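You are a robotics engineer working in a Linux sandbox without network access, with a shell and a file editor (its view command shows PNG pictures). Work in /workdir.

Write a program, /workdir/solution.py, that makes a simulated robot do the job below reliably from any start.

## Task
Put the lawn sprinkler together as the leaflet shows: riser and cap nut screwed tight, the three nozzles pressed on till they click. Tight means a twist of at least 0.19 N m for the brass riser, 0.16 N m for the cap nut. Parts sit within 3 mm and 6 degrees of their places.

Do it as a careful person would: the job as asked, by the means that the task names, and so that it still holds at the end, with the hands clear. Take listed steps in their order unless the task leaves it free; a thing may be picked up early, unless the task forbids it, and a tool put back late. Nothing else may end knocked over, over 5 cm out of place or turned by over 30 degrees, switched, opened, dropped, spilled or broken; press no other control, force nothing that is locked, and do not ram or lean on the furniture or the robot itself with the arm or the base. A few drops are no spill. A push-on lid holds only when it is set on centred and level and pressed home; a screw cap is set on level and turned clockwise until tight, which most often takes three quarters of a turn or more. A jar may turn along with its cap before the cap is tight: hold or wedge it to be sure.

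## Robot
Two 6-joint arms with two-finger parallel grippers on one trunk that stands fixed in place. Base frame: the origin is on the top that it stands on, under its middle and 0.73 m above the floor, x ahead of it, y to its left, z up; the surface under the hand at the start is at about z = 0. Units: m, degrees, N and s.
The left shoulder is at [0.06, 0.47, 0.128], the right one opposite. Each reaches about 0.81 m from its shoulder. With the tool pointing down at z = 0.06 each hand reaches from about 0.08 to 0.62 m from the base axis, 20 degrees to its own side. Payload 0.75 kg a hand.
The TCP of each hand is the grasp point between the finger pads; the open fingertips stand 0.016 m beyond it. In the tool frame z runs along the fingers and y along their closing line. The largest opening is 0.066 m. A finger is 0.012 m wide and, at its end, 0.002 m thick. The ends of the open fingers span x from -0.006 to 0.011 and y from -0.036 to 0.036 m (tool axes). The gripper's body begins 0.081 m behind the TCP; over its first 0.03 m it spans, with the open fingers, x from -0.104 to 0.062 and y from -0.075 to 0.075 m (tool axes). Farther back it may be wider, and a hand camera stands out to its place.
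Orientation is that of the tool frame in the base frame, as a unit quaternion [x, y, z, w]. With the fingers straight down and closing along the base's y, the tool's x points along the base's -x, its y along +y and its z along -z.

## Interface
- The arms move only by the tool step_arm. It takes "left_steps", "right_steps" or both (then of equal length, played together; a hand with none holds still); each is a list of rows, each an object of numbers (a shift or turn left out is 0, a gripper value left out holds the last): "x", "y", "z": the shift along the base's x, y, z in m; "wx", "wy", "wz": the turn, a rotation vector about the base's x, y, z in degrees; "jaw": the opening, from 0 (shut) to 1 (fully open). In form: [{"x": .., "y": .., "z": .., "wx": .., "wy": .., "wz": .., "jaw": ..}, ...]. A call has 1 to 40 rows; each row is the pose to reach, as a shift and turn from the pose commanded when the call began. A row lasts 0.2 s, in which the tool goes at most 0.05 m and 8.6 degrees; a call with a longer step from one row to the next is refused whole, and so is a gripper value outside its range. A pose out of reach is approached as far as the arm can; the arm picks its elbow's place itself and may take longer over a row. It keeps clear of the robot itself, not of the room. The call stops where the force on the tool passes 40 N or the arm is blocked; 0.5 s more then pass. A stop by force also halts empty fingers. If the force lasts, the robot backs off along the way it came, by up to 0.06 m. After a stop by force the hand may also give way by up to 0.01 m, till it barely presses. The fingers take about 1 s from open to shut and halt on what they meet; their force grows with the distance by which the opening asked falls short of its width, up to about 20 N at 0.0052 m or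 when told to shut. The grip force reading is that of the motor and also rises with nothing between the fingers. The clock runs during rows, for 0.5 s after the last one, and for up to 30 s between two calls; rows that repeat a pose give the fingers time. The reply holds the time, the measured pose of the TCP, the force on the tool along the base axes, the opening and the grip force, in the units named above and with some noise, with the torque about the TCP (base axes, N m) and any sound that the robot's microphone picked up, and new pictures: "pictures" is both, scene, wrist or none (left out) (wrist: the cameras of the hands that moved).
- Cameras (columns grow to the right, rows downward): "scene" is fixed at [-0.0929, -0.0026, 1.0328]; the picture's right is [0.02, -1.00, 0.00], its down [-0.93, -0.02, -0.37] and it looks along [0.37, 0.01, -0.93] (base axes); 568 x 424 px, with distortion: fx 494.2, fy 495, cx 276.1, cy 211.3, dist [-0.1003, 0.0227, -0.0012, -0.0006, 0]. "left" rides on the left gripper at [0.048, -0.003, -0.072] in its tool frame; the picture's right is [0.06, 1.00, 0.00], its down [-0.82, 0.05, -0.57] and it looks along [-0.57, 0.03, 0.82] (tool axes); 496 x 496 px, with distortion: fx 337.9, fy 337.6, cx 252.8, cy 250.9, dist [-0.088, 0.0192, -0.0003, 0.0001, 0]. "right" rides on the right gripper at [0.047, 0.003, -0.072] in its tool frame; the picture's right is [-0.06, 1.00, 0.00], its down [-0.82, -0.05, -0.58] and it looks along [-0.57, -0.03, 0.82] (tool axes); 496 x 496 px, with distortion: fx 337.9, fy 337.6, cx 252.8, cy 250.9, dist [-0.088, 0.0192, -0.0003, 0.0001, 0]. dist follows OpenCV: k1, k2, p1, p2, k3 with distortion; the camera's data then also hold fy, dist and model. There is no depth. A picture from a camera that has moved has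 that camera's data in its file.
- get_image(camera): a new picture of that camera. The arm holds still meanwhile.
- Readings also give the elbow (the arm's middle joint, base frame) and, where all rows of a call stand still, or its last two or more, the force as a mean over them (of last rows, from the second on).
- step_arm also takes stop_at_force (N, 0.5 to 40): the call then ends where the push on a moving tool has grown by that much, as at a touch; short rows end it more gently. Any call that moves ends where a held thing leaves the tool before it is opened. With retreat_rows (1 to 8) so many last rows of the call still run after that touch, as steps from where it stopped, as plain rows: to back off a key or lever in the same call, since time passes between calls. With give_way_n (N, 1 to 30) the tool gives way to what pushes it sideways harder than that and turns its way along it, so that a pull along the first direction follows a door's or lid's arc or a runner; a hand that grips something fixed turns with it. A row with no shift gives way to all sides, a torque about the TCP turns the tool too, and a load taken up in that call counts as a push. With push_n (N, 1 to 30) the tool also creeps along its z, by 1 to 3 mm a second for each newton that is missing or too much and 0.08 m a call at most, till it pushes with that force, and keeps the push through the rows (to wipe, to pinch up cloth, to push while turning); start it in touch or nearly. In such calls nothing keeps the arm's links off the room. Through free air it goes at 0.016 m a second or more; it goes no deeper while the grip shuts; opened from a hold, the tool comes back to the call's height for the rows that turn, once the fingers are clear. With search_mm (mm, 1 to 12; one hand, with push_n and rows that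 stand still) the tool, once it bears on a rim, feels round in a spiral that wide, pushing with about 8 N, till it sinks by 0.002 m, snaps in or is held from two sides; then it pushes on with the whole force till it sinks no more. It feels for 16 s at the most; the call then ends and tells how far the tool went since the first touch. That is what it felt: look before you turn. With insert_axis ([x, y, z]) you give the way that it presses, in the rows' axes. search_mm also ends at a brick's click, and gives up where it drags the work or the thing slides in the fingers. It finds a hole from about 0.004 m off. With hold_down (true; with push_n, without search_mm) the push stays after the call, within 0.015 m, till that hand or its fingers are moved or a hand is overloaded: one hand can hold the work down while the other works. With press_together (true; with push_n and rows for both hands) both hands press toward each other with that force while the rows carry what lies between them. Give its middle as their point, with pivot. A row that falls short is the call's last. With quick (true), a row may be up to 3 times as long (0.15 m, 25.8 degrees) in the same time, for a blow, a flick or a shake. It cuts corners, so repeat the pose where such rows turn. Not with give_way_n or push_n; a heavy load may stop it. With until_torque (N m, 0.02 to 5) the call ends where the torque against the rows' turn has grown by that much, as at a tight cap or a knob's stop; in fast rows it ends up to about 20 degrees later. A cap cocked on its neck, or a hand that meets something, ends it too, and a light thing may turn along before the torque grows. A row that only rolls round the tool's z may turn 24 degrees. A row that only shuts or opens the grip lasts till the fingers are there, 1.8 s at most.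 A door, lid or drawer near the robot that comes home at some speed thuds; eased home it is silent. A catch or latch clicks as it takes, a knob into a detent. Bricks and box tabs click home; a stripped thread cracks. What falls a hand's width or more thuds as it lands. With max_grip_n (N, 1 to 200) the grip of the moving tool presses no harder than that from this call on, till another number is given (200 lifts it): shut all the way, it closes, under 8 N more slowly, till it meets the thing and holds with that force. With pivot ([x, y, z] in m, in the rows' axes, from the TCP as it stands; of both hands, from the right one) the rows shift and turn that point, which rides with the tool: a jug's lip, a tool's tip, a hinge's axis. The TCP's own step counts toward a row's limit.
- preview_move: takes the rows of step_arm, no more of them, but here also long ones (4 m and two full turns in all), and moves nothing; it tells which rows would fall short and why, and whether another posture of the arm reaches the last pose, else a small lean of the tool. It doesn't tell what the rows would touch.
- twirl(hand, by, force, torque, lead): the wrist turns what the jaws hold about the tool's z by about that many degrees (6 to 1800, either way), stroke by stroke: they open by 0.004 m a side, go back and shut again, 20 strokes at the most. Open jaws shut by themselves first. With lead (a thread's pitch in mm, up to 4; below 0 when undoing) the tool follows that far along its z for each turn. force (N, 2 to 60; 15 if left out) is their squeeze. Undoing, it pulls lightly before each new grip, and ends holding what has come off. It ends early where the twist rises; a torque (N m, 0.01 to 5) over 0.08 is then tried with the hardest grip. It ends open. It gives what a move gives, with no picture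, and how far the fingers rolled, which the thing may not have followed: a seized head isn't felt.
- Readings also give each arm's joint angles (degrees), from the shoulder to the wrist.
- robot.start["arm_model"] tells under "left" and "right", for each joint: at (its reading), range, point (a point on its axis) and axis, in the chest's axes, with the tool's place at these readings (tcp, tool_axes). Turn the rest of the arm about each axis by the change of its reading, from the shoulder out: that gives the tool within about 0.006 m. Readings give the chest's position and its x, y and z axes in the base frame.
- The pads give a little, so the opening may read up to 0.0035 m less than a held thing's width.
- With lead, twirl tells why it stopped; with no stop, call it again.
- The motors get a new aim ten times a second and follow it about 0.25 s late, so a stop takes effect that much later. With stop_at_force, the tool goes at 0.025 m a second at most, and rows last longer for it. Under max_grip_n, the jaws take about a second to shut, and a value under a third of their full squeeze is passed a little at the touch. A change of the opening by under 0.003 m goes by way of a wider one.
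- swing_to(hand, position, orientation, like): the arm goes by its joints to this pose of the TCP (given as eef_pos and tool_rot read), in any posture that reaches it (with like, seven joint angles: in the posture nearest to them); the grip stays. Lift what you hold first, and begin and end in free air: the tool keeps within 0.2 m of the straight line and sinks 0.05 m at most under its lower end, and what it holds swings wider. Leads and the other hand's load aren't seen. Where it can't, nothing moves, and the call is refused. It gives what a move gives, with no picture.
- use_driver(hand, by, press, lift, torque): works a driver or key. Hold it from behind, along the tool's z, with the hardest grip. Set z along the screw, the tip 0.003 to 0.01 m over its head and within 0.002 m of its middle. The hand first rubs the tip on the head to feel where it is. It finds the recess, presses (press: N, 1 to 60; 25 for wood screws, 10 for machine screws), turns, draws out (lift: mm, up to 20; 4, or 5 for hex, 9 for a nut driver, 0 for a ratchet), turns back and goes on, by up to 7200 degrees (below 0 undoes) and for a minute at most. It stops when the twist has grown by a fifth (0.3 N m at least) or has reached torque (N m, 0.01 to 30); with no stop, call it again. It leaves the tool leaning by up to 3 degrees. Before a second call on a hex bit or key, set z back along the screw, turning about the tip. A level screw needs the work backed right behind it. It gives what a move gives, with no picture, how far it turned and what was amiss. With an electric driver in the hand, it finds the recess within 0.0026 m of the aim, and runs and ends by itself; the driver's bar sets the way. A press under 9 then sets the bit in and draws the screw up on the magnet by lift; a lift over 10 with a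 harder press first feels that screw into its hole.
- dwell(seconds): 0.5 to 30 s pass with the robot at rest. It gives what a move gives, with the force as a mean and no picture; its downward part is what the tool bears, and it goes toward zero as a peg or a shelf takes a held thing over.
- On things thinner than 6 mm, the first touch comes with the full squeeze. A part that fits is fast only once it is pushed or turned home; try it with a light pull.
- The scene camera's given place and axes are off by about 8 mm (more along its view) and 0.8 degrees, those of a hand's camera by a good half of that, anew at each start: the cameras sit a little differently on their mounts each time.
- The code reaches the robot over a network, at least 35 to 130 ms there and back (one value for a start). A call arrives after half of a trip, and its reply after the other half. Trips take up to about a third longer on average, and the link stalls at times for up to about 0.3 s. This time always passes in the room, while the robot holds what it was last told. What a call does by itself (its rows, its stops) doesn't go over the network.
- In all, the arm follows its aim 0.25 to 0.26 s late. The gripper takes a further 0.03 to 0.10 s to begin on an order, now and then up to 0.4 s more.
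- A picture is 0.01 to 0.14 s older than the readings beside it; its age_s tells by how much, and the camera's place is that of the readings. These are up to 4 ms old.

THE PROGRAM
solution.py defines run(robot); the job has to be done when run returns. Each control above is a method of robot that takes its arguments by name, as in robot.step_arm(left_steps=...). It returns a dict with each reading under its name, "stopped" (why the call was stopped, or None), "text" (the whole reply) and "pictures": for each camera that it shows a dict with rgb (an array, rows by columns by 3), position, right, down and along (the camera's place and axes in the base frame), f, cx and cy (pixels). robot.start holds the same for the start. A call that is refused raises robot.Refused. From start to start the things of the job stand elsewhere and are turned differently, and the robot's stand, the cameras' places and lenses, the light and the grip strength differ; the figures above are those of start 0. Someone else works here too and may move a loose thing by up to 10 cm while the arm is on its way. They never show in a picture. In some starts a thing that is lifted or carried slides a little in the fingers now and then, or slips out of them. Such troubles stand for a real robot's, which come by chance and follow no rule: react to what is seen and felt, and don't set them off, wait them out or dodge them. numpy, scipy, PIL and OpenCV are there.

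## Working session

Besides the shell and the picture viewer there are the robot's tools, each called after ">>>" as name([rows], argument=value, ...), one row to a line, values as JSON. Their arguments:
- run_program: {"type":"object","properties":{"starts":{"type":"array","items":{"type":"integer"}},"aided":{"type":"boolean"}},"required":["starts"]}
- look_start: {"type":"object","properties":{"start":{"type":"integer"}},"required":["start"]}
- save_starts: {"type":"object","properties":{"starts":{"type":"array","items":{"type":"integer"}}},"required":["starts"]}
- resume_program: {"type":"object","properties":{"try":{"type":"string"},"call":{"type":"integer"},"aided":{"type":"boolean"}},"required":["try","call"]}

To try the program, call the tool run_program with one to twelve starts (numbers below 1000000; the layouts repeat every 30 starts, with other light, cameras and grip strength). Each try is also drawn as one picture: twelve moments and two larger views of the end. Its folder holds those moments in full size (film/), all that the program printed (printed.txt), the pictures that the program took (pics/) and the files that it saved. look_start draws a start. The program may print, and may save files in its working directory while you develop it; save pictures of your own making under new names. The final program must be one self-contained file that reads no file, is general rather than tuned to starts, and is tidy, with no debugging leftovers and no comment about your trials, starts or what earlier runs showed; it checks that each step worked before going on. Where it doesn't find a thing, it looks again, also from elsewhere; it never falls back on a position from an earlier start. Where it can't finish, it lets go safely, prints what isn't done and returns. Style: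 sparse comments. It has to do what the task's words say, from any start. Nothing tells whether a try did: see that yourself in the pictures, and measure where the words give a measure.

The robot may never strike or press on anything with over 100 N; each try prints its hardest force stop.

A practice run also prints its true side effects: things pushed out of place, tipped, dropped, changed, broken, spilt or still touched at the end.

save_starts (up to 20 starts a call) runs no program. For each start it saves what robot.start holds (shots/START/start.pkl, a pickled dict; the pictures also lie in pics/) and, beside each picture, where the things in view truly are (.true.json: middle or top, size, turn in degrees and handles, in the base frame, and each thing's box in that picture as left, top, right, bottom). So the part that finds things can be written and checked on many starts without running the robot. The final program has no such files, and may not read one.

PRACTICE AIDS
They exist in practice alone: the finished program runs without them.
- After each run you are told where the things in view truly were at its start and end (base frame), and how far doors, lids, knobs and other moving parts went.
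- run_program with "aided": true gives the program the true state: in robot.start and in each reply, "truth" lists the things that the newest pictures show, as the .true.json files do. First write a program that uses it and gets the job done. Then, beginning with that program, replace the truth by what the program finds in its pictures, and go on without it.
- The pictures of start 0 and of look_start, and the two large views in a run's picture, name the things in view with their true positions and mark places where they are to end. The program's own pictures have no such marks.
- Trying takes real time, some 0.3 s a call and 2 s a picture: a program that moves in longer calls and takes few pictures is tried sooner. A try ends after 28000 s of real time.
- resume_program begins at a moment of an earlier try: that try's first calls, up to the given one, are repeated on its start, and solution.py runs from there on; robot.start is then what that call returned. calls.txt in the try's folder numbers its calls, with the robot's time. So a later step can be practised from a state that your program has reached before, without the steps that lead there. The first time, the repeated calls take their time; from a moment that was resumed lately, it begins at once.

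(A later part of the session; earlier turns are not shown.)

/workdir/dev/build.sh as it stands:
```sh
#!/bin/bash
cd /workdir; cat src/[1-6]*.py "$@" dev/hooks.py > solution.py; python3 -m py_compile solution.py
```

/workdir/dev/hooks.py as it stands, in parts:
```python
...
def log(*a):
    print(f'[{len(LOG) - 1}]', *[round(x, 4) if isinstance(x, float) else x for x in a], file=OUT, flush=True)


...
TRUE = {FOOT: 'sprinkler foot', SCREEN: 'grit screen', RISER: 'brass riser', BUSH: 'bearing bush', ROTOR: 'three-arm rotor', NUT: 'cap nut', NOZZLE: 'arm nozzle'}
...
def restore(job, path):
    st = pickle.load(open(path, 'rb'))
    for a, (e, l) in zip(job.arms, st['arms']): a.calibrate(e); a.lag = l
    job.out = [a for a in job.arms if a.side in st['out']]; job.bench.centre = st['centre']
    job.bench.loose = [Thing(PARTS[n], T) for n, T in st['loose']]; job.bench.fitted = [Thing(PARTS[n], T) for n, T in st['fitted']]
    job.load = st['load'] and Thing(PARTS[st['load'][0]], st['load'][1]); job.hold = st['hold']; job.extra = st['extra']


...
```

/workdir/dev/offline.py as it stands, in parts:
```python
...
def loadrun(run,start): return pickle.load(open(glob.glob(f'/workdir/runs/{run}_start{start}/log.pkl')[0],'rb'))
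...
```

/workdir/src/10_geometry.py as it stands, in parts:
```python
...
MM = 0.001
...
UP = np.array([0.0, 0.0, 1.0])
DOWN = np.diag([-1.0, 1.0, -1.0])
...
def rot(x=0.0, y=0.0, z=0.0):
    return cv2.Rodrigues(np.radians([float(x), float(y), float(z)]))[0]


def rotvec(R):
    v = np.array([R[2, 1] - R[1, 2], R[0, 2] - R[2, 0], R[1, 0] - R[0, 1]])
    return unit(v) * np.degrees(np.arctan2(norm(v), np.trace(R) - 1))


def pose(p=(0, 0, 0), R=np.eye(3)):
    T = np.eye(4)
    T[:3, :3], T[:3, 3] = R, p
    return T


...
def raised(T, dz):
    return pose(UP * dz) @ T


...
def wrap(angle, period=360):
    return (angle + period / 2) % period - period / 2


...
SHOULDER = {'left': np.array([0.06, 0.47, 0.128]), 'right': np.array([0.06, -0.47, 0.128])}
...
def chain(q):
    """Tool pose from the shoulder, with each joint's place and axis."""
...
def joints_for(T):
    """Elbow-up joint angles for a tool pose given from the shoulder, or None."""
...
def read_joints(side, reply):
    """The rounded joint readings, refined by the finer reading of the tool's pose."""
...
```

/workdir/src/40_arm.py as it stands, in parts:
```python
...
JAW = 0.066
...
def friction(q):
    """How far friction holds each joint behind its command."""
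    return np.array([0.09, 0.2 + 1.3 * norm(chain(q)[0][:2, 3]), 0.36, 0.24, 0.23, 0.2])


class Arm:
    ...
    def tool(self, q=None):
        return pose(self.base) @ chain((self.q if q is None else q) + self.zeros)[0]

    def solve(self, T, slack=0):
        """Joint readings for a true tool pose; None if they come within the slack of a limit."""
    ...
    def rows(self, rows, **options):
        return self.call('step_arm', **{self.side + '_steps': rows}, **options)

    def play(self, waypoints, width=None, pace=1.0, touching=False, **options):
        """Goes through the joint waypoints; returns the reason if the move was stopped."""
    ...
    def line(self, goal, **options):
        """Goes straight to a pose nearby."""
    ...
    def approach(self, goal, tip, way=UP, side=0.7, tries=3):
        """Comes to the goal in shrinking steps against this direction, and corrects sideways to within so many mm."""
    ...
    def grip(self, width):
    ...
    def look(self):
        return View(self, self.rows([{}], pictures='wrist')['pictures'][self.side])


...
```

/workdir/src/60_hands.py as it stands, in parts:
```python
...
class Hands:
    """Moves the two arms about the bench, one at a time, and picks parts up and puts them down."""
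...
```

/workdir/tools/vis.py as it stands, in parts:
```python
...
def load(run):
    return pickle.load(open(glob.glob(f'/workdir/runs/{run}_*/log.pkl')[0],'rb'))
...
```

```bash
cd /workdir; cut -c1-240 runs/011_start7/out.txt
```

```text
[0] start tcp [366.67 -68.17  74.8 ] q [52.18 31.61 73.28  1.   73.8  -6.28] F [-3.7, -3.4, 5.8] T [-0.06, 0.0, -0.04] w 49.5 t 119.2 None
[1]    text: the right tool went since the first touch: [0.0015, 0.002, -0.0075] | stopped in row 3 (right hand): it sank and bears again, or is held from two sides; the commanded pose is now the measured one
[1] search tcp [367.98 -66.16  67.12] q [52.35 32.7  72.92  0.59 73.31 -7.46] F [-1.1, 0.4, 2.0] T [0.07, -0.27, -0.02] w 49.5 t 136.3 stopped in row 3 (right hand): it sank and bears again, or is held from two sides; the commanded pose is 
[1] ['stopped', 'text', 'time_s', 'left_eef_pos', 'left_tool_rot', 'left_ft_force', 'left_mean force', 'left_ft_torque', 'left_grip_width', 'left_grip_force', 'left_joint angles', 'left_elbow', 'right_eef_pos', 'right_tool_rot', 'right_ft_f
[2]    TRUE [('brass riser', [0.366, -0.061, 0.091], [0.045, 0.137], -134.0, 12)]
[2]    TRUE [('sprinkler foot', [0.384, -0.07, 0.034], [0.012, 0.056], -90.0, 0)]
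[2] after tcp [367.98 -66.16  67.12] q [52.35 32.7  72.92  0.59 73.31 -7.46] F [0.6, 0.6, 1.4] T [-0.12, -0.08, -0.01] w 49.5 t 137.1 None
[3] open tcp [367.93 -66.08  67.13] q [52.34 32.69 72.92  0.65 73.3  -7.47] F [0.6, 0.5, 0.6] T [-0.13, 0.01, 0.04] w 66.0 t 138.3 None
[4]    TRUE [('brass riser', [0.365, -0.061, 0.091], [0.044, 0.137], -134.0, 12)]
[5] back tcp [367.77 -66.44  69.33] q [  51.93   34.05   70.1     1.71   76.91 -150.55] F [-8.3, -11.0, -1.0] T [0.24, -0.05, -0.04] w 66.0 t 141.3 None
[7] grip tcp [368.46 -66.86  69.12] q [  51.94   34.08   70.08    1.44   76.9  -150.63] F [-3.0, -3.2, 1.6] T [-0.26, 0.16, 0.02] w 51.9 t 144.0 None
[8] turn tcp [368.83 -66.99  69.1 ] q [  51.86   34.07   70.11    1.55   76.83 -140.75] F [-2.1, -3.9, 1.1] T [-0.06, 0.14, 0.03] w 51.9 t 145.2 None
[9] turn tcp [369.81 -67.58  68.48] q [  51.66   34.08   70.22    1.72   76.65 -131.5 ] F [3.3, 2.8, 4.5] T [-0.29, 0.23, 0.1] w 51.6 t 146.4 None
[10] turn tcp [369.93 -68.56  67.59] q [  51.6    34.08   70.38    1.69   76.61 -121.76] F [1.2, -0.3, 2.2] T [0.08, -0.09, 0.1] w 51.0 t 147.6 None
[11] turn tcp [370.07 -69.35  66.16] q [  51.43   34.1    70.65    1.95   76.41 -111.79] F [6.0, 6.6, 3.9] T [-0.39, 0.11, 0.14] w 50.7 t 148.7 None
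[12]    TRUE [('brass riser', [0.369, -0.066, 0.09], [0.046, 0.134], -173.0, 8)]
[12]    TRUE [('sprinkler foot', [0.384, -0.07, 0.034], [0.012, 0.056], -90.0, 0)]
[13] turn tcp [369.79 -70.22  64.08] q [  51.41   34.02   71.19    1.91   75.92 -101.18] F [5.2, 4.9, 2.3] T [-0.18, 0.15, 0.05] w 50.1 t 150.7 None
[14] turn tcp [369.7  -70.48  63.62] q [ 51.39  34.02  71.28   1.93  75.87 -91.19] F [3.2, 1.8, 1.4] T [0.06, 0.0, 0.02] w 50.1 t 152.0 None
[15] turn tcp [369.3  -71.11  62.63] q [ 51.46  33.64  72.13   1.73  75.01 -81.48] F [2.2, 1.3, -0.4] T [-0.08, 0.03, 0.08] w 49.5 t 153.4 None
[16] turn tcp [368.99 -71.4   62.58] q [ 51.5   33.64  72.15   1.64  75.1  -71.35] F [6.0, 5.0, 4.1] T [-0.21, 0.34, 0.05] w 49.5 t 154.6 None
[17]    TRUE [('brass riser', [0.365, -0.069, 0.088], [0.049, 0.128], 146.0, 0)]
[17]    TRUE [('sprinkler foot', [0.384, -0.069, 0.034], [0.012, 0.056], -90.0, 0)]
[18] turn tcp [368.51 -71.32  62.57] q [ 51.59  33.43  72.52   1.54  74.72 -61.1 ] F [3.9, 2.8, 1.8] T [0.06, 0.22, 0.07] w 49.5 t 156.5 None
[19] turn tcp [368.21 -71.41  62.46] q [ 51.6   33.4   72.59   1.56  74.69 -51.62] F [2.9, 1.5, 2.6] T [-0.11, -0.02, 0.11] w 49.5 t 157.7 None
[20] turn tcp [367.99 -71.69  62.47] q [ 51.65  33.07  73.17   1.42  74.09 -41.19] F [4.6, 5.5, 4.7] T [-0.29, 0.52, 0.07] w 49.5 t 158.9 None
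[21] turn tcp [367.57 -71.64  62.53] q [ 51.74  33.03  73.22   1.31  74.09 -31.04] F [-7.3, -10.4, 0.3] T [0.31, 0.12, 0.04] w 49.5 t 160.1 None
[22]    TRUE [('brass riser', [0.366, -0.069, 0.088], [0.049, 0.128], 106.0, 0)]
[22]    TRUE [('sprinkler foot', [0.385, -0.069, 0.034], [0.012, 0.056], -90.0, 0)]
[23] turn tcp [366.84 -71.21  62.25] q [ 51.93  33.06  73.23   1.06  74.1  -20.48] F [3.1, 2.2, 2.8] T [-0.12, 0.62, 0.06] w 49.5 t 162.0 None
[24] turn tcp [366.42 -71.01  62.27] q [ 52.12  33.03  73.28   0.7   74.07 -10.37] F [1.4, 1.0, 2.5] T [-0.16, 0.57, 0.04] w 49.5 t 163.2 None
[25] turn tcp [366.23 -70.73  62.5 ] q [52.23 33.   73.28  0.51 74.05 -0.51] F [0.6, 0.3, 1.5] T [-0.1, 0.55, 0.03] w 49.5 t 164.4 None
[26] turn tcp [365.91 -70.48  62.5 ] q [52.34 33.01 73.27  0.33 74.06  9.8 ] F [0.4, 1.0, 0.9] T [-0.04, 0.53, 0.03] w 49.5 t 165.6 None
[27]    TRUE [('brass riser', [0.366, -0.069, 0.088], [0.048, 0.127], 65.0, 0)]
[27]    TRUE [('sprinkler foot', [0.385, -0.069, 0.034], [0.012, 0.056], -90.0, 0)]
[28] turn tcp [365.8  -70.07  62.4 ] q [52.42 33.02 73.28  0.22 73.97 19.82] F [-7.0, -9.1, 0.6] T [-0.04, 0.14, 0.06] w 49.5 t 167.6 None
[29] turn tcp [365.5  -69.69  62.33] q [52.52 33.04 73.27  0.11 73.95 29.84] F [-3.5, -6.1, 0.4] T [-0.24, 0.26, 0.01] w 49.5 t 168.7 None
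[30] turn tcp [365.06 -69.32  62.4 ] q [52.73 33.06 73.22 -0.28 74.01 40.08] F [-5.2, -4.9, 0.1] T [-0.29, 0.24, 0.05] w 49.5 t 169.9 None
[31] turn tcp [364.95 -68.88  62.49] q [52.8  33.36 72.68 -0.36 74.59 50.55] F [-2.0, -3.7, 0.6] T [-0.03, 0.27, 0.03] w 49.5 t 171.2 None
[32]    TRUE [('brass riser', [0.366, -0.069, 0.088], [0.048, 0.127], 25.0, 0)]
[32]    TRUE [('sprinkler foot', [0.385, -0.069, 0.034], [0.012, 0.056], -90.0, 0)]
[33] turn tcp [364.98 -68.41  62.24] q [52.93 33.41 72.65 -0.61 74.52 60.41] F [-8.7, -11.3, -1.5] T [0.11, -0.21, 0.06] w 49.5 t 173.3 None
[34] turn tcp [365.03 -68.01  62.31] q [52.9  33.71 72.1  -0.49 75.09 70.34] F [-10.9, -13.2, -2.7] T [0.41, -0.19, 0.01] w 49.5 t 174.5 None
[35] turn tcp [365.21 -67.55  62.52] q [53.02 33.8  71.9  -0.74 75.21 80.19] F [-5.9, -7.1, -1.1] T [-0.21, 0.01, 0.08] w 49.5 t 175.7 None
[36] turn tcp [365.41 -67.15  62.58] q [52.98 34.01 71.53 -0.62 75.54 90.21] F [-6.9, -8.3, -0.5] T [-0.24, 0.01, 0.05] w 49.5 t 176.8 None
[37]    TRUE [('brass riser', [0.366, -0.069, 0.088], [0.048, 0.127], -15.0, 0)]
[37]    TRUE [('sprinkler foot', [0.385, -0.069, 0.034], [0.012, 0.056], -90.0, 0)]
[38] turn tcp [365.49 -66.89  62.74] q [ 52.99  34.13  71.29  -0.62  75.76 100.41] F [-8.6, -11.1, -3.8] T [0.22, -0.05, 0.05] w 49.5 t 178.8 None
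[39] turn tcp [365.83 -66.57  62.74] q [ 52.96  34.28  71.02  -0.57  75.95 110.16] F [-8.2, -11.2, -3.4] T [0.31, -0.33, 0.08] w 49.5 t 180.2 None
[40] turn tcp [366.07 -66.17  62.9 ] q [ 52.95  34.53  70.54  -0.51  76.41 119.81] F [-9.3, -10.9, -3.3] T [0.19, -0.24, 0.1] w 49.5 t 181.3 None
[41] turn tcp [366.46 -66.13  62.96] q [ 52.84  34.61  70.4   -0.33  76.5  129.95] F [-7.5, -9.1, -3.1] T [0.23, -0.15, 0.12] w 49.5 t 182.5 None
[42]    TRUE [('brass riser', [0.366, -0.069, 0.087], [0.048, 0.127], -55.0, 0)]
[42]    TRUE [('sprinkler foot', [0.385, -0.069, 0.034], [0.012, 0.056], -90.0, 0)]
[43] turn tcp [366.96 -66.04  62.82] q [ 52.68  34.73  70.2    0.01  76.62 139.78] F [-7.3, -9.6, -4.2] T [0.22, -0.21, 0.13] w 49.5 t 184.5 None
[44] turn tcp [367.43 -66.17  62.71] q [ 52.55  34.8   70.09   0.22  76.69 149.61] F [-3.7, -4.6, -1.2] T [-0.05, -0.06, 0.06] w 49.5 t 185.9 None
```

```bash
cd /workdir; tail -2 runs/011_start7/calls.txt; cat > dev/exp7.py <<'E'
def show(arm, tag):
    r = arm.reply; s = arm.side
    log(tag, 'tcp', arm.tool()[:3, 3] * 1e3, 'q6 %.1f' % arm.q[5], 'F', r[s + '_ft_force'], 'T', r[s + '_ft_torque'], 'Tz %.3f' % (np.array(r[s + '_ft_torque']) @ arm.tool()[:3, 2]), 'w %.1f' % (arm.width * 1e3), 't', r['time_s'], r['stopped'])

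def truth(robot, arm, *names):
    arm.look()
    log('   TRUE', [(t['name'], t['centre'], t['foot_top_z'], t['yaw'], t['tilt']) for n in names for t in robot.truth[n]])

def run(robot):
    job = Hands(robot); restore(job, '/workdir/runs/009_start7/state_riser_on.pkl'); arm = job.arms[1]
    arm.lag = np.zeros(6)
    show(arm, 'start')
    arm.grip(JAW); show(arm, 'open')
    def roll(by, step, **o):
        n = int(abs(by) / step) + 1
        z = chain(arm.q + arm.lag)[0][:3, 2]
        return arm.rows([dict(zip(('wx', 'wy', 'wz'), (z * by * (i + 1) / n).tolist())) for i in range(n)], **o)
    for k in range(2):
        roll(-150, 20); arm.lag[5] = 0; show(arm, 'back')
    T = arm.tool(); T[:2, 3] = [.3675, -.0688]; arm.line(T); show(arm, 'centre')
    arm.grip(0); show(arm, 'grip')
    for k in range(36):
        roll(8, 4); arm.lag[5] = 0; show(arm, 'turn')
        if k % 3 == 2: truth(robot, arm, 'brass riser', 'sprinkler foot')

LIMIT = 400
E
dev/build.sh dev/exp7.py
```

```text
134 184.5 s step_arm
135 185.9 s step_arm
```

>>> resume_program(try="011_start7", call=135, aided=true)

```text
start 7: the program ran to its end; ended at 248 s after 54 calls; force stops 0; side effects: sprinkler riser is still touched; picture: runs/012_start7/film.png
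truly, at the start (base frame, m): grit screen middle [0.209, -0.272, 0.014], turned 144.0 degrees; bearing bush middle [0.246, -0.08, 0.018], turned -175.0 degrees; three-arm rotor middle [0.342, 0.236, 0.024], turned 4.0 degrees; brass riser middle [0.35, -0.336, 0.052], turned -170.0 degrees; cap nut middle [0.283, -0.185, 0.023], turned 23.0 degrees; arm nozzle middle [0.42, -0.292, 0.024], turned -79.0 degrees; arm nozzle middle [0.24, -0.121, 0.024], turned -57.0 degrees; arm nozzle middle [0.353, -0.443, 0.012], turned -39.0 degrees; sprinkler foot middle [0.384, -0.07, 0.034], turned -90.0 degrees; grey work board middle [0.365, -0.07, 0.006], turned -90.0 degrees; leaflet middle [0.629, -0.053, 0.133], turned -90.0 degrees; washing basket middle [0.325, -0.63, 0.043], turned -90.0 degrees; blue t-shirt middle [0.333, -0.653, 0.048], its own corners (two of the hem, then the upper outer ends) [[0.427, -0.644, 0.008], [0.323, -0.672, 0.006], [0.414, -0.524, 0.016], [0.402, -0.712, 0.005]], the middle of its top edge [0.223, -0.62, 0.009], 12% lying open; grease tin middle [0.67, -0.49, 0.031], turned -90.0 degrees
truly, at the end (base frame, m): bearing bush middle [0.246, -0.08, 0.018], turned -175.0 degrees; three-arm rotor middle [0.342, 0.236, 0.024], turned 4.0 degrees; brass riser middle [0.365, -0.07, 0.086], turned -9.0 degrees; cap nut middle [0.283, -0.185, 0.023], turned 23.0 degrees; arm nozzle middle [0.42, -0.292, 0.024], turned -79.0 degrees; arm nozzle middle [0.24, -0.121, 0.024], turned -57.0 degrees; arm nozzle middle [0.353, -0.443, 0.012], turned -39.0 degrees; sprinkler foot middle [0.384, -0.07, 0.034], turned -91.0 degrees; grey work board middle [0.365, -0.07, 0.006], turned -90.0 degrees; leaflet middle [0.629, -0.053, 0.133], turned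 -90.0 degrees; blue tray middle [0.295, 0.74, 0.018], turned -90.0 degrees
calls 55 real 69 cpu 1
```

```bash
cd /workdir; cut -c1-200 runs/012_start7/out.txt
```

```text
[0] start tcp [367.49 -66.09  62.89] q6 149.6 F [-3.7, -4.9, -1.3] T [-0.06, -0.04, 0.13] Tz -0.129 w 49.5 t 185.9 None
[1] open tcp [367.43 -65.98  62.77] q6 149.6 F [4.0, 5.0, 1.5] T [-0.29, 0.12, 0.02] Tz -0.024 w 66.0 t 187.3 None
[2] back tcp [368.27 -67.02  68.96] q6 0.3 F [-7.8, -8.8, -0.7] T [0.11, 0.01, -0.05] Tz 0.046 w 66.0 t 189.6 None
[3] back tcp [369.29 -66.61  59.64] q6 -148.6 F [6.2, 8.1, -2.2] T [0.13, -0.07, 0.01] Tz -0.005 w 66.0 t 191.7 None
[4] centre tcp [368.99 -69.84  60.05] q6 -149.2 F [4.8, 6.0, -4.0] T [0.33, -0.11, -0.02] Tz 0.031 w 66.0 t 192.5 None
[6] grip tcp [366.47 -68.66  60.35] q6 -148.9 F [3.7, 4.9, -1.0] T [-0.02, -0.07, 0.0] Tz 0.005 w 50.4 t 194.9 None
[7] turn tcp [366.34 -68.58  60.34] q6 -141.6 F [0.2, 0.0, -2.7] T [0.24, 0.14, 0.03] Tz -0.038 w 50.4 t 196.1 None
[8] turn tcp [366.25 -68.47  60.35] q6 -133.5 F [-0.8, -0.9, -4.2] T [0.19, 0.18, 0.05] Tz -0.061 w 50.4 t 197.3 None
[9] turn tcp [365.8  -68.71  60.69] q6 -125.3 F [-6.6, -7.5, -6.1] T [0.34, -0.15, 0.1] Tz -0.080 w 50.4 t 198.5 None
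[10]    TRUE [('brass riser', [0.365, -0.069, 0.087], [0.048, 0.127], -97.0, 0), ('sprinkler foot', [0.384, -0.07, 0.034], [0.012, 0.056], -90.0, 0)]
[11] turn tcp [365.53 -68.8   60.84] q6 -117.5 F [-8.0, -10.4, -9.3] T [0.45, -0.1, 0.06] Tz -0.043 w 50.4 t 200.5 None
[12] turn tcp [365.3  -68.93  61.11] q6 -109.3 F [-4.9, -6.2, -4.5] T [0.11, 0.08, 0.08] Tz -0.085 w 50.4 t 201.7 None
[13] turn tcp [365.49 -69.15  61.41] q6 -101.0 F [-8.5, -11.5, -6.9] T [0.42, -0.22, 0.14] Tz -0.110 w 50.1 t 202.8 None
[14]    TRUE [('brass riser', [0.365, -0.07, 0.087], [0.047, 0.126], -123.0, 0), ('sprinkler foot', [0.384, -0.07, 0.034], [0.012, 0.056], -91.0, 0)]
[15] turn tcp [365.53 -69.15  61.73] q6 -93.1 F [-9.7, -12.4, -6.5] T [0.34, -0.27, 0.07] Tz -0.037 w 50.1 t 204.8 None
[16] turn tcp [365.38 -68.71  61.97] q6 -85.1 F [-5.8, -7.2, -3.7] T [0.33, -0.12, 0.07] Tz -0.053 w 50.1 t 206.0 None
[17] turn tcp [365.44 -68.63  62.27] q6 -77.1 F [-9.0, -11.9, -6.1] T [0.34, -0.27, 0.08] Tz -0.047 w 49.8 t 207.3 None
[18]    TRUE [('brass riser', [0.364, -0.071, 0.087], [0.047, 0.126], -148.0, 0), ('sprinkler foot', [0.383, -0.071, 0.034], [0.012, 0.056], -91.0, 0)]
[19] turn tcp [365.61 -68.76  62.2 ] q6 -69.1 F [-6.1, -8.0, -10.7] T [0.31, -0.22, 0.11] Tz -0.082 w 49.8 t 209.3 None
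[20] turn tcp [366.   -68.68  63.21] q6 -61.1 F [-7.4, -9.1, -11.0] T [0.29, -0.3, 0.09] Tz -0.055 w 49.5 t 210.5 None
[21] turn tcp [366.1  -68.63  63.51] q6 -53.3 F [-7.2, -9.8, -10.3] T [0.28, -0.3, 0.09] Tz -0.055 w 49.2 t 211.6 None
[22]    TRUE [('brass riser', [0.364, -0.071, 0.087], [0.047, 0.126], -174.0, 0), ('sprinkler foot', [0.383, -0.071, 0.034], [0.012, 0.056], -91.0, 0)]
[23] turn tcp [366.2  -68.59  63.73] q6 -45.4 F [-4.5, -5.2, -7.4] T [0.27, -0.11, 0.12] Tz -0.108 w 49.2 t 213.6 None
[24] turn tcp [366.34 -68.61  63.94] q6 -37.7 F [-8.1, -10.5, -9.3] T [0.29, -0.21, 0.1] Tz -0.077 w 49.2 t 214.9 None
[25] turn tcp [366.37 -68.62  64.15] q6 -29.6 F [-7.1, -9.0, -7.6] T [0.29, -0.04, 0.12] Tz -0.118 w 49.2 t 216.1 None
[26]    TRUE [('brass riser', [0.364, -0.071, 0.087], [0.047, 0.126], 161.0, 0), ('sprinkler foot', [0.383, -0.071, 0.034], [0.012, 0.056], -91.0, 0)]
[27] turn tcp [366.6  -68.66  64.31] q6 -21.7 F [-4.0, -6.4, -6.9] T [0.44, 0.1, 0.1] Tz -0.116 w 49.2 t 218.1 None
[28] turn tcp [366.86 -68.72  64.49] q6 -14.1 F [-5.5, -7.0, -6.7] T [0.32, -0.07, 0.08] Tz -0.078 w 49.2 t 219.3 None
[29] turn tcp [367.01 -68.77  64.79] q6 -6.1 F [-1.4, -0.9, -4.4] T [0.22, -0.12, 0.09] Tz -0.081 w 49.2 t 220.6 None
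[30]    TRUE [('brass riser', [0.364, -0.071, 0.086], [0.047, 0.126], 137.0, 0), ('sprinkler foot', [0.383, -0.071, 0.034], [0.012, 0.056], -91.0, 0)]
[31] turn tcp [367.18 -68.79  64.9 ] q6 1.8 F [-1.8, -3.6, -4.9] T [0.47, 0.06, 0.07] Tz -0.088 w 49.2 t 222.6 None
[32] turn tcp [367.23 -68.84  65.04] q6 9.7 F [-2.2, -3.0, -4.9] T [0.24, 0.12, 0.04] Tz -0.059 w 49.5 t 223.8 None
[33] turn tcp [367.36 -68.99  65.02] q6 17.3 F [-3.5, -3.7, -4.2] T [0.47, -0.11, 0.07] Tz -0.073 w 49.5 t 225.0 None
[34]    TRUE [('brass riser', [0.364, -0.071, 0.086], [0.047, 0.126], 113.0, 0), ('sprinkler foot', [0.383, -0.071, 0.034], [0.012, 0.056], -91.0, 0)]
[35] turn tcp [367.42 -69.27  65.05] q6 25.5 F [5.2, 7.5, -1.4] T [0.23, 0.11, 0.11] Tz -0.128 w 49.5 t 227.0 None
[36] turn tcp [367.56 -69.3   65.02] q6 33.3 F [2.7, 3.4, -1.8] T [0.41, 0.14, 0.06] Tz -0.088 w 49.8 t 228.1 None
[37] turn tcp [367.54 -69.49  64.92] q6 41.6 F [5.6, 5.1, -0.5] T [0.22, 0.17, 0.09] Tz -0.113 w 49.8 t 229.5 None
[38]    TRUE [('brass riser', [0.364, -0.071, 0.086], [0.047, 0.126], 88.0, 0), ('sprinkler foot', [0.383, -0.071, 0.034], [0.012, 0.056], -91.0, 0)]
[39] turn tcp [367.72 -69.63  64.8 ] q6 49.2 F [7.2, 9.9, 2.8] T [0.1, 0.22, 0.09] Tz -0.113 w 49.8 t 231.5 None
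[40] turn tcp [367.7  -69.8   64.67] q6 57.2 F [6.6, 8.7, 0.1] T [0.27, 0.24, 0.05] Tz -0.082 w 49.8 t 232.7 None
[41] turn tcp [367.72 -69.95  64.71] q6 65.3 F [9.5, 11.2, 3.7] T [-0.34, 0.29, 0.07] Tz -0.082 w 50.1 t 233.8 None
[42]    TRUE [('brass riser', [0.364, -0.071, 0.086], [0.047, 0.126], 63.0, 0), ('sprinkler foot', [0.383, -0.071, 0.034], [0.012, 0.056], -91.0, 0)]
[43] turn tcp [367.73 -70.01  64.72] q6 73.1 F [8.4, 9.6, 2.4] T [0.04, 0.26, 0.05] Tz -0.073 w 49.8 t 235.8 None
[44] turn tcp [367.81 -70.2   64.85] q6 81.2 F [9.1, 11.0, 3.2] T [-0.07, 0.24, 0.04] Tz -0.057 w 49.8 t 237.0 None
[45] turn tcp [367.79 -70.4   64.8 ] q6 89.1 F [0.2, -0.2, -0.9] T [0.26, 0.01, 0.03] Tz -0.040 w 49.8 t 238.4 None
[46]    TRUE [('brass riser', [0.364, -0.07, 0.086], [0.046, 0.125], 39.0, 0), ('sprinkler foot', [0.383, -0.071, 0.034], [0.012, 0.056], -91.0, 0)]
[47] turn tcp [367.68 -70.51  64.83] q6 97.0 F [7.4, 10.0, 3.8] T [-0.43, 0.26, 0.09] Tz -0.094 w 49.8 t 240.5 None
[48] turn tcp [367.61 -70.56  64.92] q6 105.3 F [6.0, 6.3, 4.2] T [-0.25, 0.36, 0.05] Tz -0.068 w 49.5 t 241.9 None
[49] turn tcp [367.42 -70.6   64.67] q6 113.2 F [8.0, 8.8, 3.7] T [-0.2, 0.37, 0.02] Tz -0.038 w 49.5 t 243.0 None
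[50]    TRUE [('brass riser', [0.364, -0.07, 0.086], [0.046, 0.125], 15.0, 0), ('sprinkler foot', [0.383, -0.071, 0.034], [0.012, 0.056], -91.0, 0)]
[51] turn tcp [367.21 -70.69  64.71] q6 121.5 F [-0.9, -1.8, -1.6] T [0.21, 0.04, 0.04] Tz -0.048 w 49.5 t 245.0 None
[52] turn tcp [366.69 -70.56  64.51] q6 129.4 F [2.5, 3.9, -1.0] T [-0.3, 0.23, 0.09] Tz -0.099 w 49.2 t 246.3 None
[53] turn tcp [366.51 -70.42  64.46] q6 137.5 F [1.6, 1.9, 0.2] T [-0.23, 0.17, 0.06] Tz -0.066 w 49.2 t 247.5 None
[54]    TRUE [('brass riser', [0.365, -0.07, 0.086], [0.046, 0.125], -9.0, 0), ('sprinkler foot', [0.384, -0.07, 0.034], [0.012, 0.056], -91.0, 0)]
```

```bash
cd /workdir; tail -1 runs/012_start7/calls.txt; cat > dev/common.py <<'E'
def show(arm, tag):
    r = arm.reply; s = arm.side
    log(tag, 'tcp', arm.tool()[:3, 3] * 1e3, 'q6 %.1f' % arm.q[5], 'F', r[s + '_ft_force'], 'Tz %.3f' % (np.array(r[s + '_ft_torque']) @ arm.tool()[:3, 2]), 'w %.1f' % (arm.width * 1e3), 'lag', arm.lag, 't', r['time_s'], r['stopped'] or '')

def truth(robot, arm, *names):
    v = arm.look()
    log('   TRUE', [(t['name'], t['centre'], t['foot_top_z'], t['yaw'], t['tilt']) for n in names for t in robot.truth.get(n, [])])
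    return v

E
cat > dev/exp7.py <<'E'
def run(robot):
    job = Hands(robot); restore(job, '/workdir/runs/009_start7/state_riser_on.pkl'); arm = job.arms[1]
    arm.lag = np.zeros(6); E6 = np.eye(6)[5]
    arm.grip(JAW); show(arm, 'open')
    T = pose([.3668, -.0700, .0635], DOWN)
    q = arm.solve(T); q[5] = arm.q[5]
    arm.line(raised(arm.tool(q), .03)); q[5] = -160
    up = arm.solve(raised(arm.tool(q), .03)); arm.play([up]); show(arm, 'back')
    arm.approach(arm.tool(q), UP * 0); show(arm, 'centre')
    arm.grip(0); show(arm, 'grip')
    for k in range(32):
        arm.play([arm.q + E6 * 10], touching=True, pace=.6); show(arm, 'turn')
        if k % 4 == 3: truth(robot, arm, 'brass riser', 'sprinkler foot')

LIMIT = 400
E
dev/build.sh dev/common.py dev/exp7.py
```

```text
189 248.3 s step_arm
```

>>> resume_program(try="012_start7", call=189, aided=true)

```text
start 7: the program ran to its end; ended at 311 s after 51 calls; force stops 0; side effects: sprinkler foot is still touched; sprinkler riser is still touched; picture: runs/013_start7/film.png
truly, at the start (base frame, m): grit screen middle [0.209, -0.272, 0.014], turned 144.0 degrees; bearing bush middle [0.246, -0.08, 0.018], turned -175.0 degrees; three-arm rotor middle [0.342, 0.236, 0.024], turned 4.0 degrees; brass riser middle [0.35, -0.336, 0.052], turned -170.0 degrees; cap nut middle [0.283, -0.185, 0.023], turned 23.0 degrees; arm nozzle middle [0.42, -0.292, 0.024], turned -79.0 degrees; arm nozzle middle [0.24, -0.121, 0.024], turned -57.0 degrees; arm nozzle middle [0.353, -0.443, 0.012], turned -39.0 degrees; sprinkler foot middle [0.384, -0.07, 0.034], turned -90.0 degrees; grey work board middle [0.365, -0.07, 0.006], turned -90.0 degrees; leaflet middle [0.629, -0.053, 0.133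], turned -90.0 degrees; washing basket middle [0.325, -0.63, 0.043], turned -90.0 degrees; blue t-shirt middle [0.333, -0.653, 0.048], its own corners (two of the hem, then the upper outer ends) [[0.427, -0.644, 0.008], [0.323, -0.672, 0.006], [0.414, -0.524, 0.016], [0.402, -0.712, 0.005]], the middle of its top edge [0.223, -0.62, 0.009], 12% lying open; grease tin middle [0.67, -0.49, 0.031], turned -90.0 degrees
truly, at the end (base frame, m): bearing bush middle [0.246, -0.08, 0.018], turned -175.0 degrees; three-arm rotor middle [0.342, 0.236, 0.024], turned 4.0 degrees; brass riser middle [0.362, -0.082, 0.085], turned 144.0 degrees; cap nut middle [0.283, -0.185, 0.023], turned 23.0 degrees; arm nozzle middle [0.42, -0.292, 0.024], turned -79.0 degrees; arm nozzle middle [0.24, -0.121, 0.024], turned -57.0 degrees; arm nozzle middle [0.353, -0.443, 0.012], turned -39.0 degrees; sprinkler foot middle [0.381, -0.082, 0.034], turned -90.0 degrees; grey work board middle [0.365, -0.07, 0.006], turned -90.0 degrees; leaflet middle [0.629, -0.053, 0.133], turned -90.0 degrees; blue tray middle [0.295, 0.74, 0.018], turned -90.0 degrees
calls 52 real 65 cpu 1
```

```bash
cd /workdir; cut -c1-200 runs/013_start7/out.txt
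```

```text
[1] open tcp [367.52 -69.46  64.57] q6 137.9 F [3.6, 6.0, -0.2] Tz -0.001 w 66.0 lag [-0.   -0.   -0.02 -0.01  0.38 -0.44] t 249.3 
[4] back tcp [366.01 -72.7   94.44] q6 -159.1 F [11.4, 14.8, 0.3] Tz -0.008 w 66.0 lag [-0.09 -0.85  0.36  0.24  0.23 -0.2 ] t 260.2 
[5]    step left 13.4 side [ 5.32 -0.83] turn [ 0.37 -0.82 -0.34]
[6]    step left 6.4 side [ 1.71 -0.04] turn [-0.14  0.01  0.1 ]
[7]    step left 2.0 side [-0.74 -0.12] turn [-0.15  0.32  0.03]
[8]    step left 1.4 side [-0.6  -0.02] turn [-0.17  0.23  0.04]
[9]    step left -0.0 side [0.44 0.21] turn [-0.43 -0.16 -0.06]
[9] centre tcp [366.69 -70.47  63.49] q6 -160.4 F [-6.2, -6.5, 0.8] Tz -0.021 w 66.0 lag [ 0.05  0.85 -0.36 -0.07  0.23  0.19] t 264.2 
[11] grip tcp [366.38 -70.25  63.37] q6 -160.1 F [-6.9, -8.4, 2.1] Tz 0.057 w 49.2 lag [ 0.02  0.83 -0.35 -0.11  0.22 -0.03] t 266.6 
[12] turn tcp [366.39 -70.09  63.3 ] q6 -150.2 F [-1.9, -2.0, 3.9] Tz -0.042 w 49.2 lag [-0.07  0.61  0.02  0.11 -0.19  0.24] t 267.8 
[13] turn tcp [366.33 -70.05  63.19] q6 -140.1 F [-1.9, -3.4, 3.6] Tz -0.053 w 49.2 lag [-0.16  0.51  0.17  0.32 -0.37  0.09] t 268.9 
[14] turn tcp [366.33 -70.05  63.14] q6 -130.1 F [-8.4, -9.7, 0.1] Tz -0.033 w 49.2 lag [-0.12  0.46  0.25  0.32 -0.32  0.23] t 270.1 
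[15] turn tcp [366.37 -70.    63.13] q6 -120.0 F [-4.7, -6.3, -0.5] Tz -0.011 w 49.2 lag [-0.15  0.41  0.34  0.4  -0.33  0.06] t 271.3 
[16]    TRUE [('brass riser', [0.365, -0.07, 0.086], [0.046, 0.125], -50.0, 0), ('sprinkler foot', [0.384, -0.07, 0.034], [0.012, 0.056], -91.0, 0)]
[17] turn tcp [366.37 -69.94  63.16] q6 -109.5 F [-1.5, -1.5, 0.5] Tz -0.040 w 49.2 lag [-0.25  0.3   0.47  0.65 -0.36 -0.21] t 273.3 
[18] turn tcp [366.5  -69.93  63.15] q6 -99.4 F [-5.4, -7.2, -0.2] Tz -0.031 w 49.2 lag [-0.32  0.05  0.79  0.87 -0.73  0.1 ] t 274.5 
[19] turn tcp [366.38 -69.89  63.14] q6 -88.7 F [-7.5, -8.6, -2.4] Tz -0.002 w 49.2 lag [-0.44 -0.26  0.88  1.11 -0.88 -0.52] t 275.7 
[20] turn tcp [366.19 -70.06  63.16] q6 -78.3 F [-6.8, -10.6, -4.6] Tz -0.024 w 49.2 lag [-0.4  -0.67  1.05  1.03 -1.15 -0.18] t 277.0 
[21]    TRUE [('brass riser', [0.364, -0.071, 0.085], [0.046, 0.125], -90.0, 0), ('sprinkler foot', [0.383, -0.071, 0.034], [0.012, 0.056], -91.0, 0)]
[22] turn tcp [365.39 -70.68  63.39] q6 -68.0 F [-5.0, -5.5, -6.6] Tz -0.062 w 49.2 lag [-0.47 -1.25  1.17  1.12 -1.52 -0.04] t 278.9 
[23] turn tcp [364.68 -71.76  63.29] q6 -57.6 F [0.7, 0.6, -2.0] Tz -0.053 w 49.2 lag [-0.41 -1.6   1.57  1.04 -2.04 -0.11] t 280.1 
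[24] turn tcp [364.   -72.75  63.5 ] q6 -47.7 F [-8.0, -10.3, -9.7] Tz -0.093 w 49.2 lag [-0.32 -1.65  1.71  0.81 -2.17  0.26] t 281.3 
[25] turn tcp [363.18 -73.53  63.93] q6 -38.0 F [-8.4, -11.3, -7.9] Tz -0.106 w 48.9 lag [-0.29 -1.78  1.97  0.67 -2.43  0.47] t 282.5 
[26]    TRUE [('brass riser', [0.361, -0.075, 0.085], [0.046, 0.125], -131.0, 0), ('sprinkler foot', [0.38, -0.075, 0.034], [0.012, 0.056], -91.0, 0)]
[27] turn tcp [362.41 -75.03  64.19] q6 -28.6 F [-7.6, -10.2, -7.9] Tz -0.153 w 49.2 lag [-0.16 -2.1   2.46  0.46 -3.08  0.85] t 284.5 
[28] turn tcp [362.   -75.83  64.69] q6 -19.4 F [-8.7, -13.8, -9.4] Tz -0.162 w 49.2 lag [-0.08 -2.21  2.7   0.24 -3.08  1.  ] t 285.7 
[29] turn tcp [361.67 -76.29  65.01] q6 -10.4 F [-8.9, -13.4, -10.1] Tz -0.172 w 49.5 lag [-0.06 -2.48  3.12  0.22 -3.37  1.21] t 286.9 
[30] turn tcp [361.46 -76.5   66.02] q6 -1.4 F [-10.4, -13.7, -10.9] Tz -0.167 w 50.1 lag [-0.02 -2.46  3.23  0.12 -3.35  1.26] t 288.0 
[31]    TRUE [('brass riser', [0.359, -0.079, 0.085], [0.045, 0.125], -166.0, 0), ('sprinkler foot', [0.378, -0.08, 0.034], [0.012, 0.056], -93.0, 0)]
[32] turn tcp [361.69 -76.39  66.92] q6 6.8 F [-2.7, -4.8, -4.7] Tz -0.241 w 50.7 lag [ 0.13 -2.78  3.79 -0.18 -3.66  2.01] t 290.0 
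[33] turn tcp [361.08 -76.39  67.7 ] q6 14.5 F [-6.5, -9.1, -6.6] Tz -0.335 w 51.3 lag [ 0.2  -3.07  4.24 -0.53 -4.13  2.55] t 291.2 
[34] turn tcp [360.29 -75.47  69.35] q6 21.7 F [-6.5, -9.2, -6.3] Tz -0.392 w 51.6 lag [ 0.19 -3.19  4.68 -0.76 -4.21  2.99] t 292.3 
[35] turn tcp [359.7  -74.06  71.32] q6 29.1 F [-11.9, -17.1, -9.2] Tz -0.330 w 52.2 lag [ 0.17 -3.36  5.13 -0.75 -4.25  2.77] t 293.5 
[36]    TRUE [('brass riser', [0.356, -0.075, 0.09], [0.048, 0.131], 164.0, 4), ('sprinkler foot', [0.376, -0.079, 0.039], [0.01, 0.069], -94.0, 3)]
[37] turn tcp [360.04 -71.34  74.55] q6 36.5 F [-14.4, -20.1, -9.6] Tz -0.289 w 52.2 lag [ 0.24 -4.76  8.08 -0.86 -5.85  2.88] t 295.5 
[38] turn tcp [360.09 -68.87  77.27] q6 43.9 F [-11.4, -15.5, -6.9] Tz -0.286 w 52.2 lag [ 0.29 -5.58  9.85 -1.09 -6.29  2.81] t 296.7 
[39]    text: right hand out of reach, approached as far as the arm can: row 1 (row 1: joint 5 at its end (1 is at the shoulder); short by 0.005 m and 2.0 degrees)
[39] turn tcp [359.99 -68.89  77.19] q6 44.0 F [-10.1, -13.8, -8.2] Tz -0.287 w 52.2 lag [ 0.1  -0.87  0.38 -0.29 -0.27 10.1 ] t 297.4 
[40] turn tcp [360.23 -70.87  73.59] q6 44.5 F [3.0, 5.6, -5.5] Tz -0.415 w 53.1 lag [ 0.24 -0.82 -0.58 -0.24  0.05  9.67] t 298.6 
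[41]    TRUE [('brass riser', [0.357, -0.071, 0.093], [0.05, 0.137], 148.0, 7), ('sprinkler foot', [0.376, -0.078, 0.043], [0.011, 0.076], -94.0, 6)]
[42] turn tcp [360.61 -71.1   73.25] q6 45.4 F [-11.0, -15.1, -12.4] Tz -0.284 w 53.1 lag [ 0.11 -1.55  0.97 -0.13 -0.77  9.31] t 300.6 
[43] turn tcp [362.53 -76.38  63.79] q6 46.1 F [10.5, 11.3, -7.6] Tz -0.371 w 54.0 lag [ 0.59 -1.11 -1.4  -0.03  0.31  9.52] t 301.9 
[44] turn tcp [362.02 -76.83  64.05] q6 46.5 F [-11.4, -14.5, -11.4] Tz -0.262 w 53.7 lag [ 0.11 -1.05  0.01 -0.14 -0.22  9.82] t 303.0 
[45] turn tcp [363.13 -78.03  62.73] q6 47.2 F [-11.0, -15.5, -10.3] Tz -0.311 w 54.3 lag [ 0.25 -0.9  -0.17 -0.05 -0.13  9.47] t 304.2 
[46]    TRUE [('brass riser', [0.36, -0.08, 0.086], [0.046, 0.125], 145.0, 1), ('sprinkler foot', [0.379, -0.081, 0.035], [0.012, 0.058], -92.0, 1)]
[47] turn tcp [364.56 -79.39  62.  ] q6 47.8 F [-4.6, -7.8, -8.2] Tz -0.273 w 54.3 lag [ 0.34 -0.6  -0.78 -0.14  0.23  9.64] t 306.2 
[48] turn tcp [364.76 -79.64  62.09] q6 48.1 F [-12.1, -15.2, -10.8] Tz -0.248 w 54.3 lag [ 0.1  -1.01  0.42 -0.05 -0.3   9.9 ] t 307.3 
[49] turn tcp [364.68 -79.72  62.  ] q6 48.0 F [12.4, 17.2, 0.6] Tz -0.423 w 54.3 lag [ 0.08 -0.75  0.15 -0.04 -0.13 10.3 ] t 308.5 
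[50] turn tcp [364.73 -79.95  61.93] q6 48.1 F [-3.6, -5.4, -5.9] Tz -0.358 w 54.3 lag [ 0.07 -0.36 -0.61  0.04  0.33 10.1 ] t 309.7 
[51]    TRUE [('brass riser', [0.362, -0.082, 0.085], [0.045, 0.124], 144.0, 0), ('sprinkler foot', [0.381, -0.082, 0.034], [0.012, 0.056], -90.0, 0)]
```

```bash
cd /workdir; cat > /tmp/cmd.py <<'E'
exec(open('/workdir/dev/offline.py').read())
for n in range(0,30,3):
    s=pickle.load(open(f'/workdir/shots/{n}/start.pkl','rb')); print(n,s['left_eef_pos'],s['left_tool_rot'],s['right_eef_pos'],s['right_tool_rot'])
for run,st in (('009',7),('009',16),('010',0)):
  L=loadrun(run,st)
  for side in SHOULDER:
    q0=read_joints(side,L[0][2]); T0=chain(q0)[0]
    def track(x):
        C=pose(T0[:3,3]+x[:3]*MM, rot(*x[3:])@DOWN); out=[]; qp=q0
        for name,kw,r in L[1:]:
            if name!='step_arm' or r['stopped']: break
            rows=kw.get(side+'_steps')
            if not rows: continue
            d=[rows[-1].get(k,0) for k in ('x','y','z','wx','wy','wz')]; Cp=C
            C=pose(C[:3,3]+d[:3],rot(*d[3:])@C[:3,:3]); q=read_joints(side,r)
            if len(rows)>1:
                d2=[rows[-2].get(k,0) for k in ('x','y','z','wx','wy','wz')]; Cp=pose(Cp[:3,3]+d2[:3],rot(*d2[3:])@Cp[:3,:3])
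            c=joints_for(C); h=wrap(c-joints_for(Cp))
            out.append(np.r_[wrap(c-q),np.sign(h)*(abs(h)>.7),friction(q)])
        return np.array(out)
    def res(x):
        o=track(x); return ((o[:,:6]-o[:,6:12]*o[:,12:])*abs(o[:,6:12])).ravel()
    if len(track(np.zeros(6)))<8: continue
    x=least_squares(res,np.zeros(6),loss='soft_l1',f_scale=.2,diff_step=None,x_scale=1).x
    o=track(x); print(run,st,side,len(o),'x',x.round(2),'meas turn',rotvec(T0[:3,:3]@DOWN.T).round(2))
    for j in range(6):
        print('   j',j,[ '%.2f±%.2f'%(o[o[:,6+j]==s,j].mean(),o[o[:,6+j]==s,j].std()) for s in (1,-1) if (o[:,6+j]==s).any()])
E
timeout 200 python3 /tmp/cmd.py
```

```text
0 [0.3438, 0.0786, 0.2262] [0.003, 1.0, 0.007, -0.004] [0.2906, -0.2001, 0.3076] [-0.003, 1.0, -0.005, -0.006]
3 [0.2783, 0.0751, 0.2679] [0.004, 1.0, 0.007, -0.003] [0.3018, -0.1836, 0.2952] [-0.002, 1.0, -0.006, -0.005]
6 [0.3948, 0.4699, 0.2035] [0.003, 1.0, 0.002, -0.006] [0.3164, -0.3802, 0.3374] [-0.001, 1.0, -0.003, -0.005]
9 [0.4423, 0.3631, 0.2272] [0.0, 1.0, 0.003, -0.007] [0.2876, -0.0221, 0.2261] [-0.003, 1.0, -0.007, -0.004]
12 [0.3394, 0.0916, 0.226] [0.002, 1.0, 0.007, -0.005] [0.3448, -0.2358, 0.2543] [-0.002, 1.0, -0.005, -0.004]
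15 [0.3017, 0.2901, 0.3043] [0.0, 1.0, 0.004, -0.004] [0.2889, 0.0005, 0.2261] [-0.003, 1.0, -0.005, -0.004]
18 [0.3477, 0.0593, 0.2262] [0.002, 1.0, 0.006, -0.005] [0.3108, -0.2791, 0.312] [-0.003, 1.0, -0.004, -0.005]
21 [0.3419, 0.084, 0.2268] [0.004, 1.0, 0.005, -0.005] [0.3191, -0.1501, 0.2614] [-0.003, 1.0, -0.006, -0.004]
24 [0.3954, 0.4706, 0.2028] [0.0, 1.0, -0.001, -0.008] [0.2899, -0.3018, 0.3513] [-0.002, 1.0, -0.004, -0.005]
27 [0.3444, 0.0739, 0.2264] [0.003, 1.0, 0.007, -0.004] [0.2977, -0.1897, 0.2582] [-0.003, 1.0, -0.004, -0.005]
009 7 left 17 x [ 0.32  0.01  6.28 -0.26  0.4  -0.26] meas turn [ 0.77  0.52 -0.41]
   j 0 ['0.15±0.08', '-0.09±0.11']
   j 1 ['0.09±0.22', '-0.75±0.51']
   j 2 ['0.23±0.29', '-0.75±0.04']
   j 3 []
   j 4 ['0.04±0.15', '-0.32±0.12']
   j 5 ['0.23±0.10', '-0.27±0.19']
009 7 right 74 x [-0.5  -1.6   1.98 -0.14  0.19 -0.03] meas turn [-0.41  0.51  0.1 ]
   j 0 ['0.17±0.05', '-0.46±0.13']
   j 1 ['0.28±0.30', '-1.17±0.60']
   j 2 ['0.26±0.26', '-0.63±0.55']
   j 3 ['-0.07±0.20', '-0.27±0.12']
   j 4 ['0.23±0.28', '-0.34±0.27']
   j 5 ['0.36±0.08', '-0.30±0.12']
009 16 left 17 x [ 0.49 -0.09  6.68 -0.36  0.33 -0.28] meas turn [ 0.78  0.52 -0.34]
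   j 0 ['0.44±0.40', '-0.52±0.60']
   j 1 ['0.29±0.26', '-0.75±0.46']
   j 2 ['0.24±0.45', '-0.83±0.26']
   j 3 []
   j 4 ['0.07±0.02', '-0.27±0.13']
   j 5 ['0.06±0.23', '-0.11±0.03']
009 16 right 33 x [ 0.96 -0.78  2.29  0.    0.21 -0.16] meas turn [-0.12  0.81  0.02]
   j 0 ['0.12±0.22', '-0.36±0.17']
   j 1 ['0.33±0.33', '-0.65±0.13']
   j 2 ['0.12±0.40', '-0.95±0.47']
   j 3 ['0.19±0.00', '-0.30±0.00']
   j 4 ['0.19±0.29', '-0.44±0.38']
   j 5 ['0.20±0.10', '-0.19±0.09']
010 0 right 322 x [ 0.03  0.04  0.02 -0.01  0.19  0.  ] meas turn [-0.55  0.7   0.34]
   j 0 []
   j 1 []
   j 2 ['0.36±0.00']
   j 3 []
   j 4 []
   j 5 []
```

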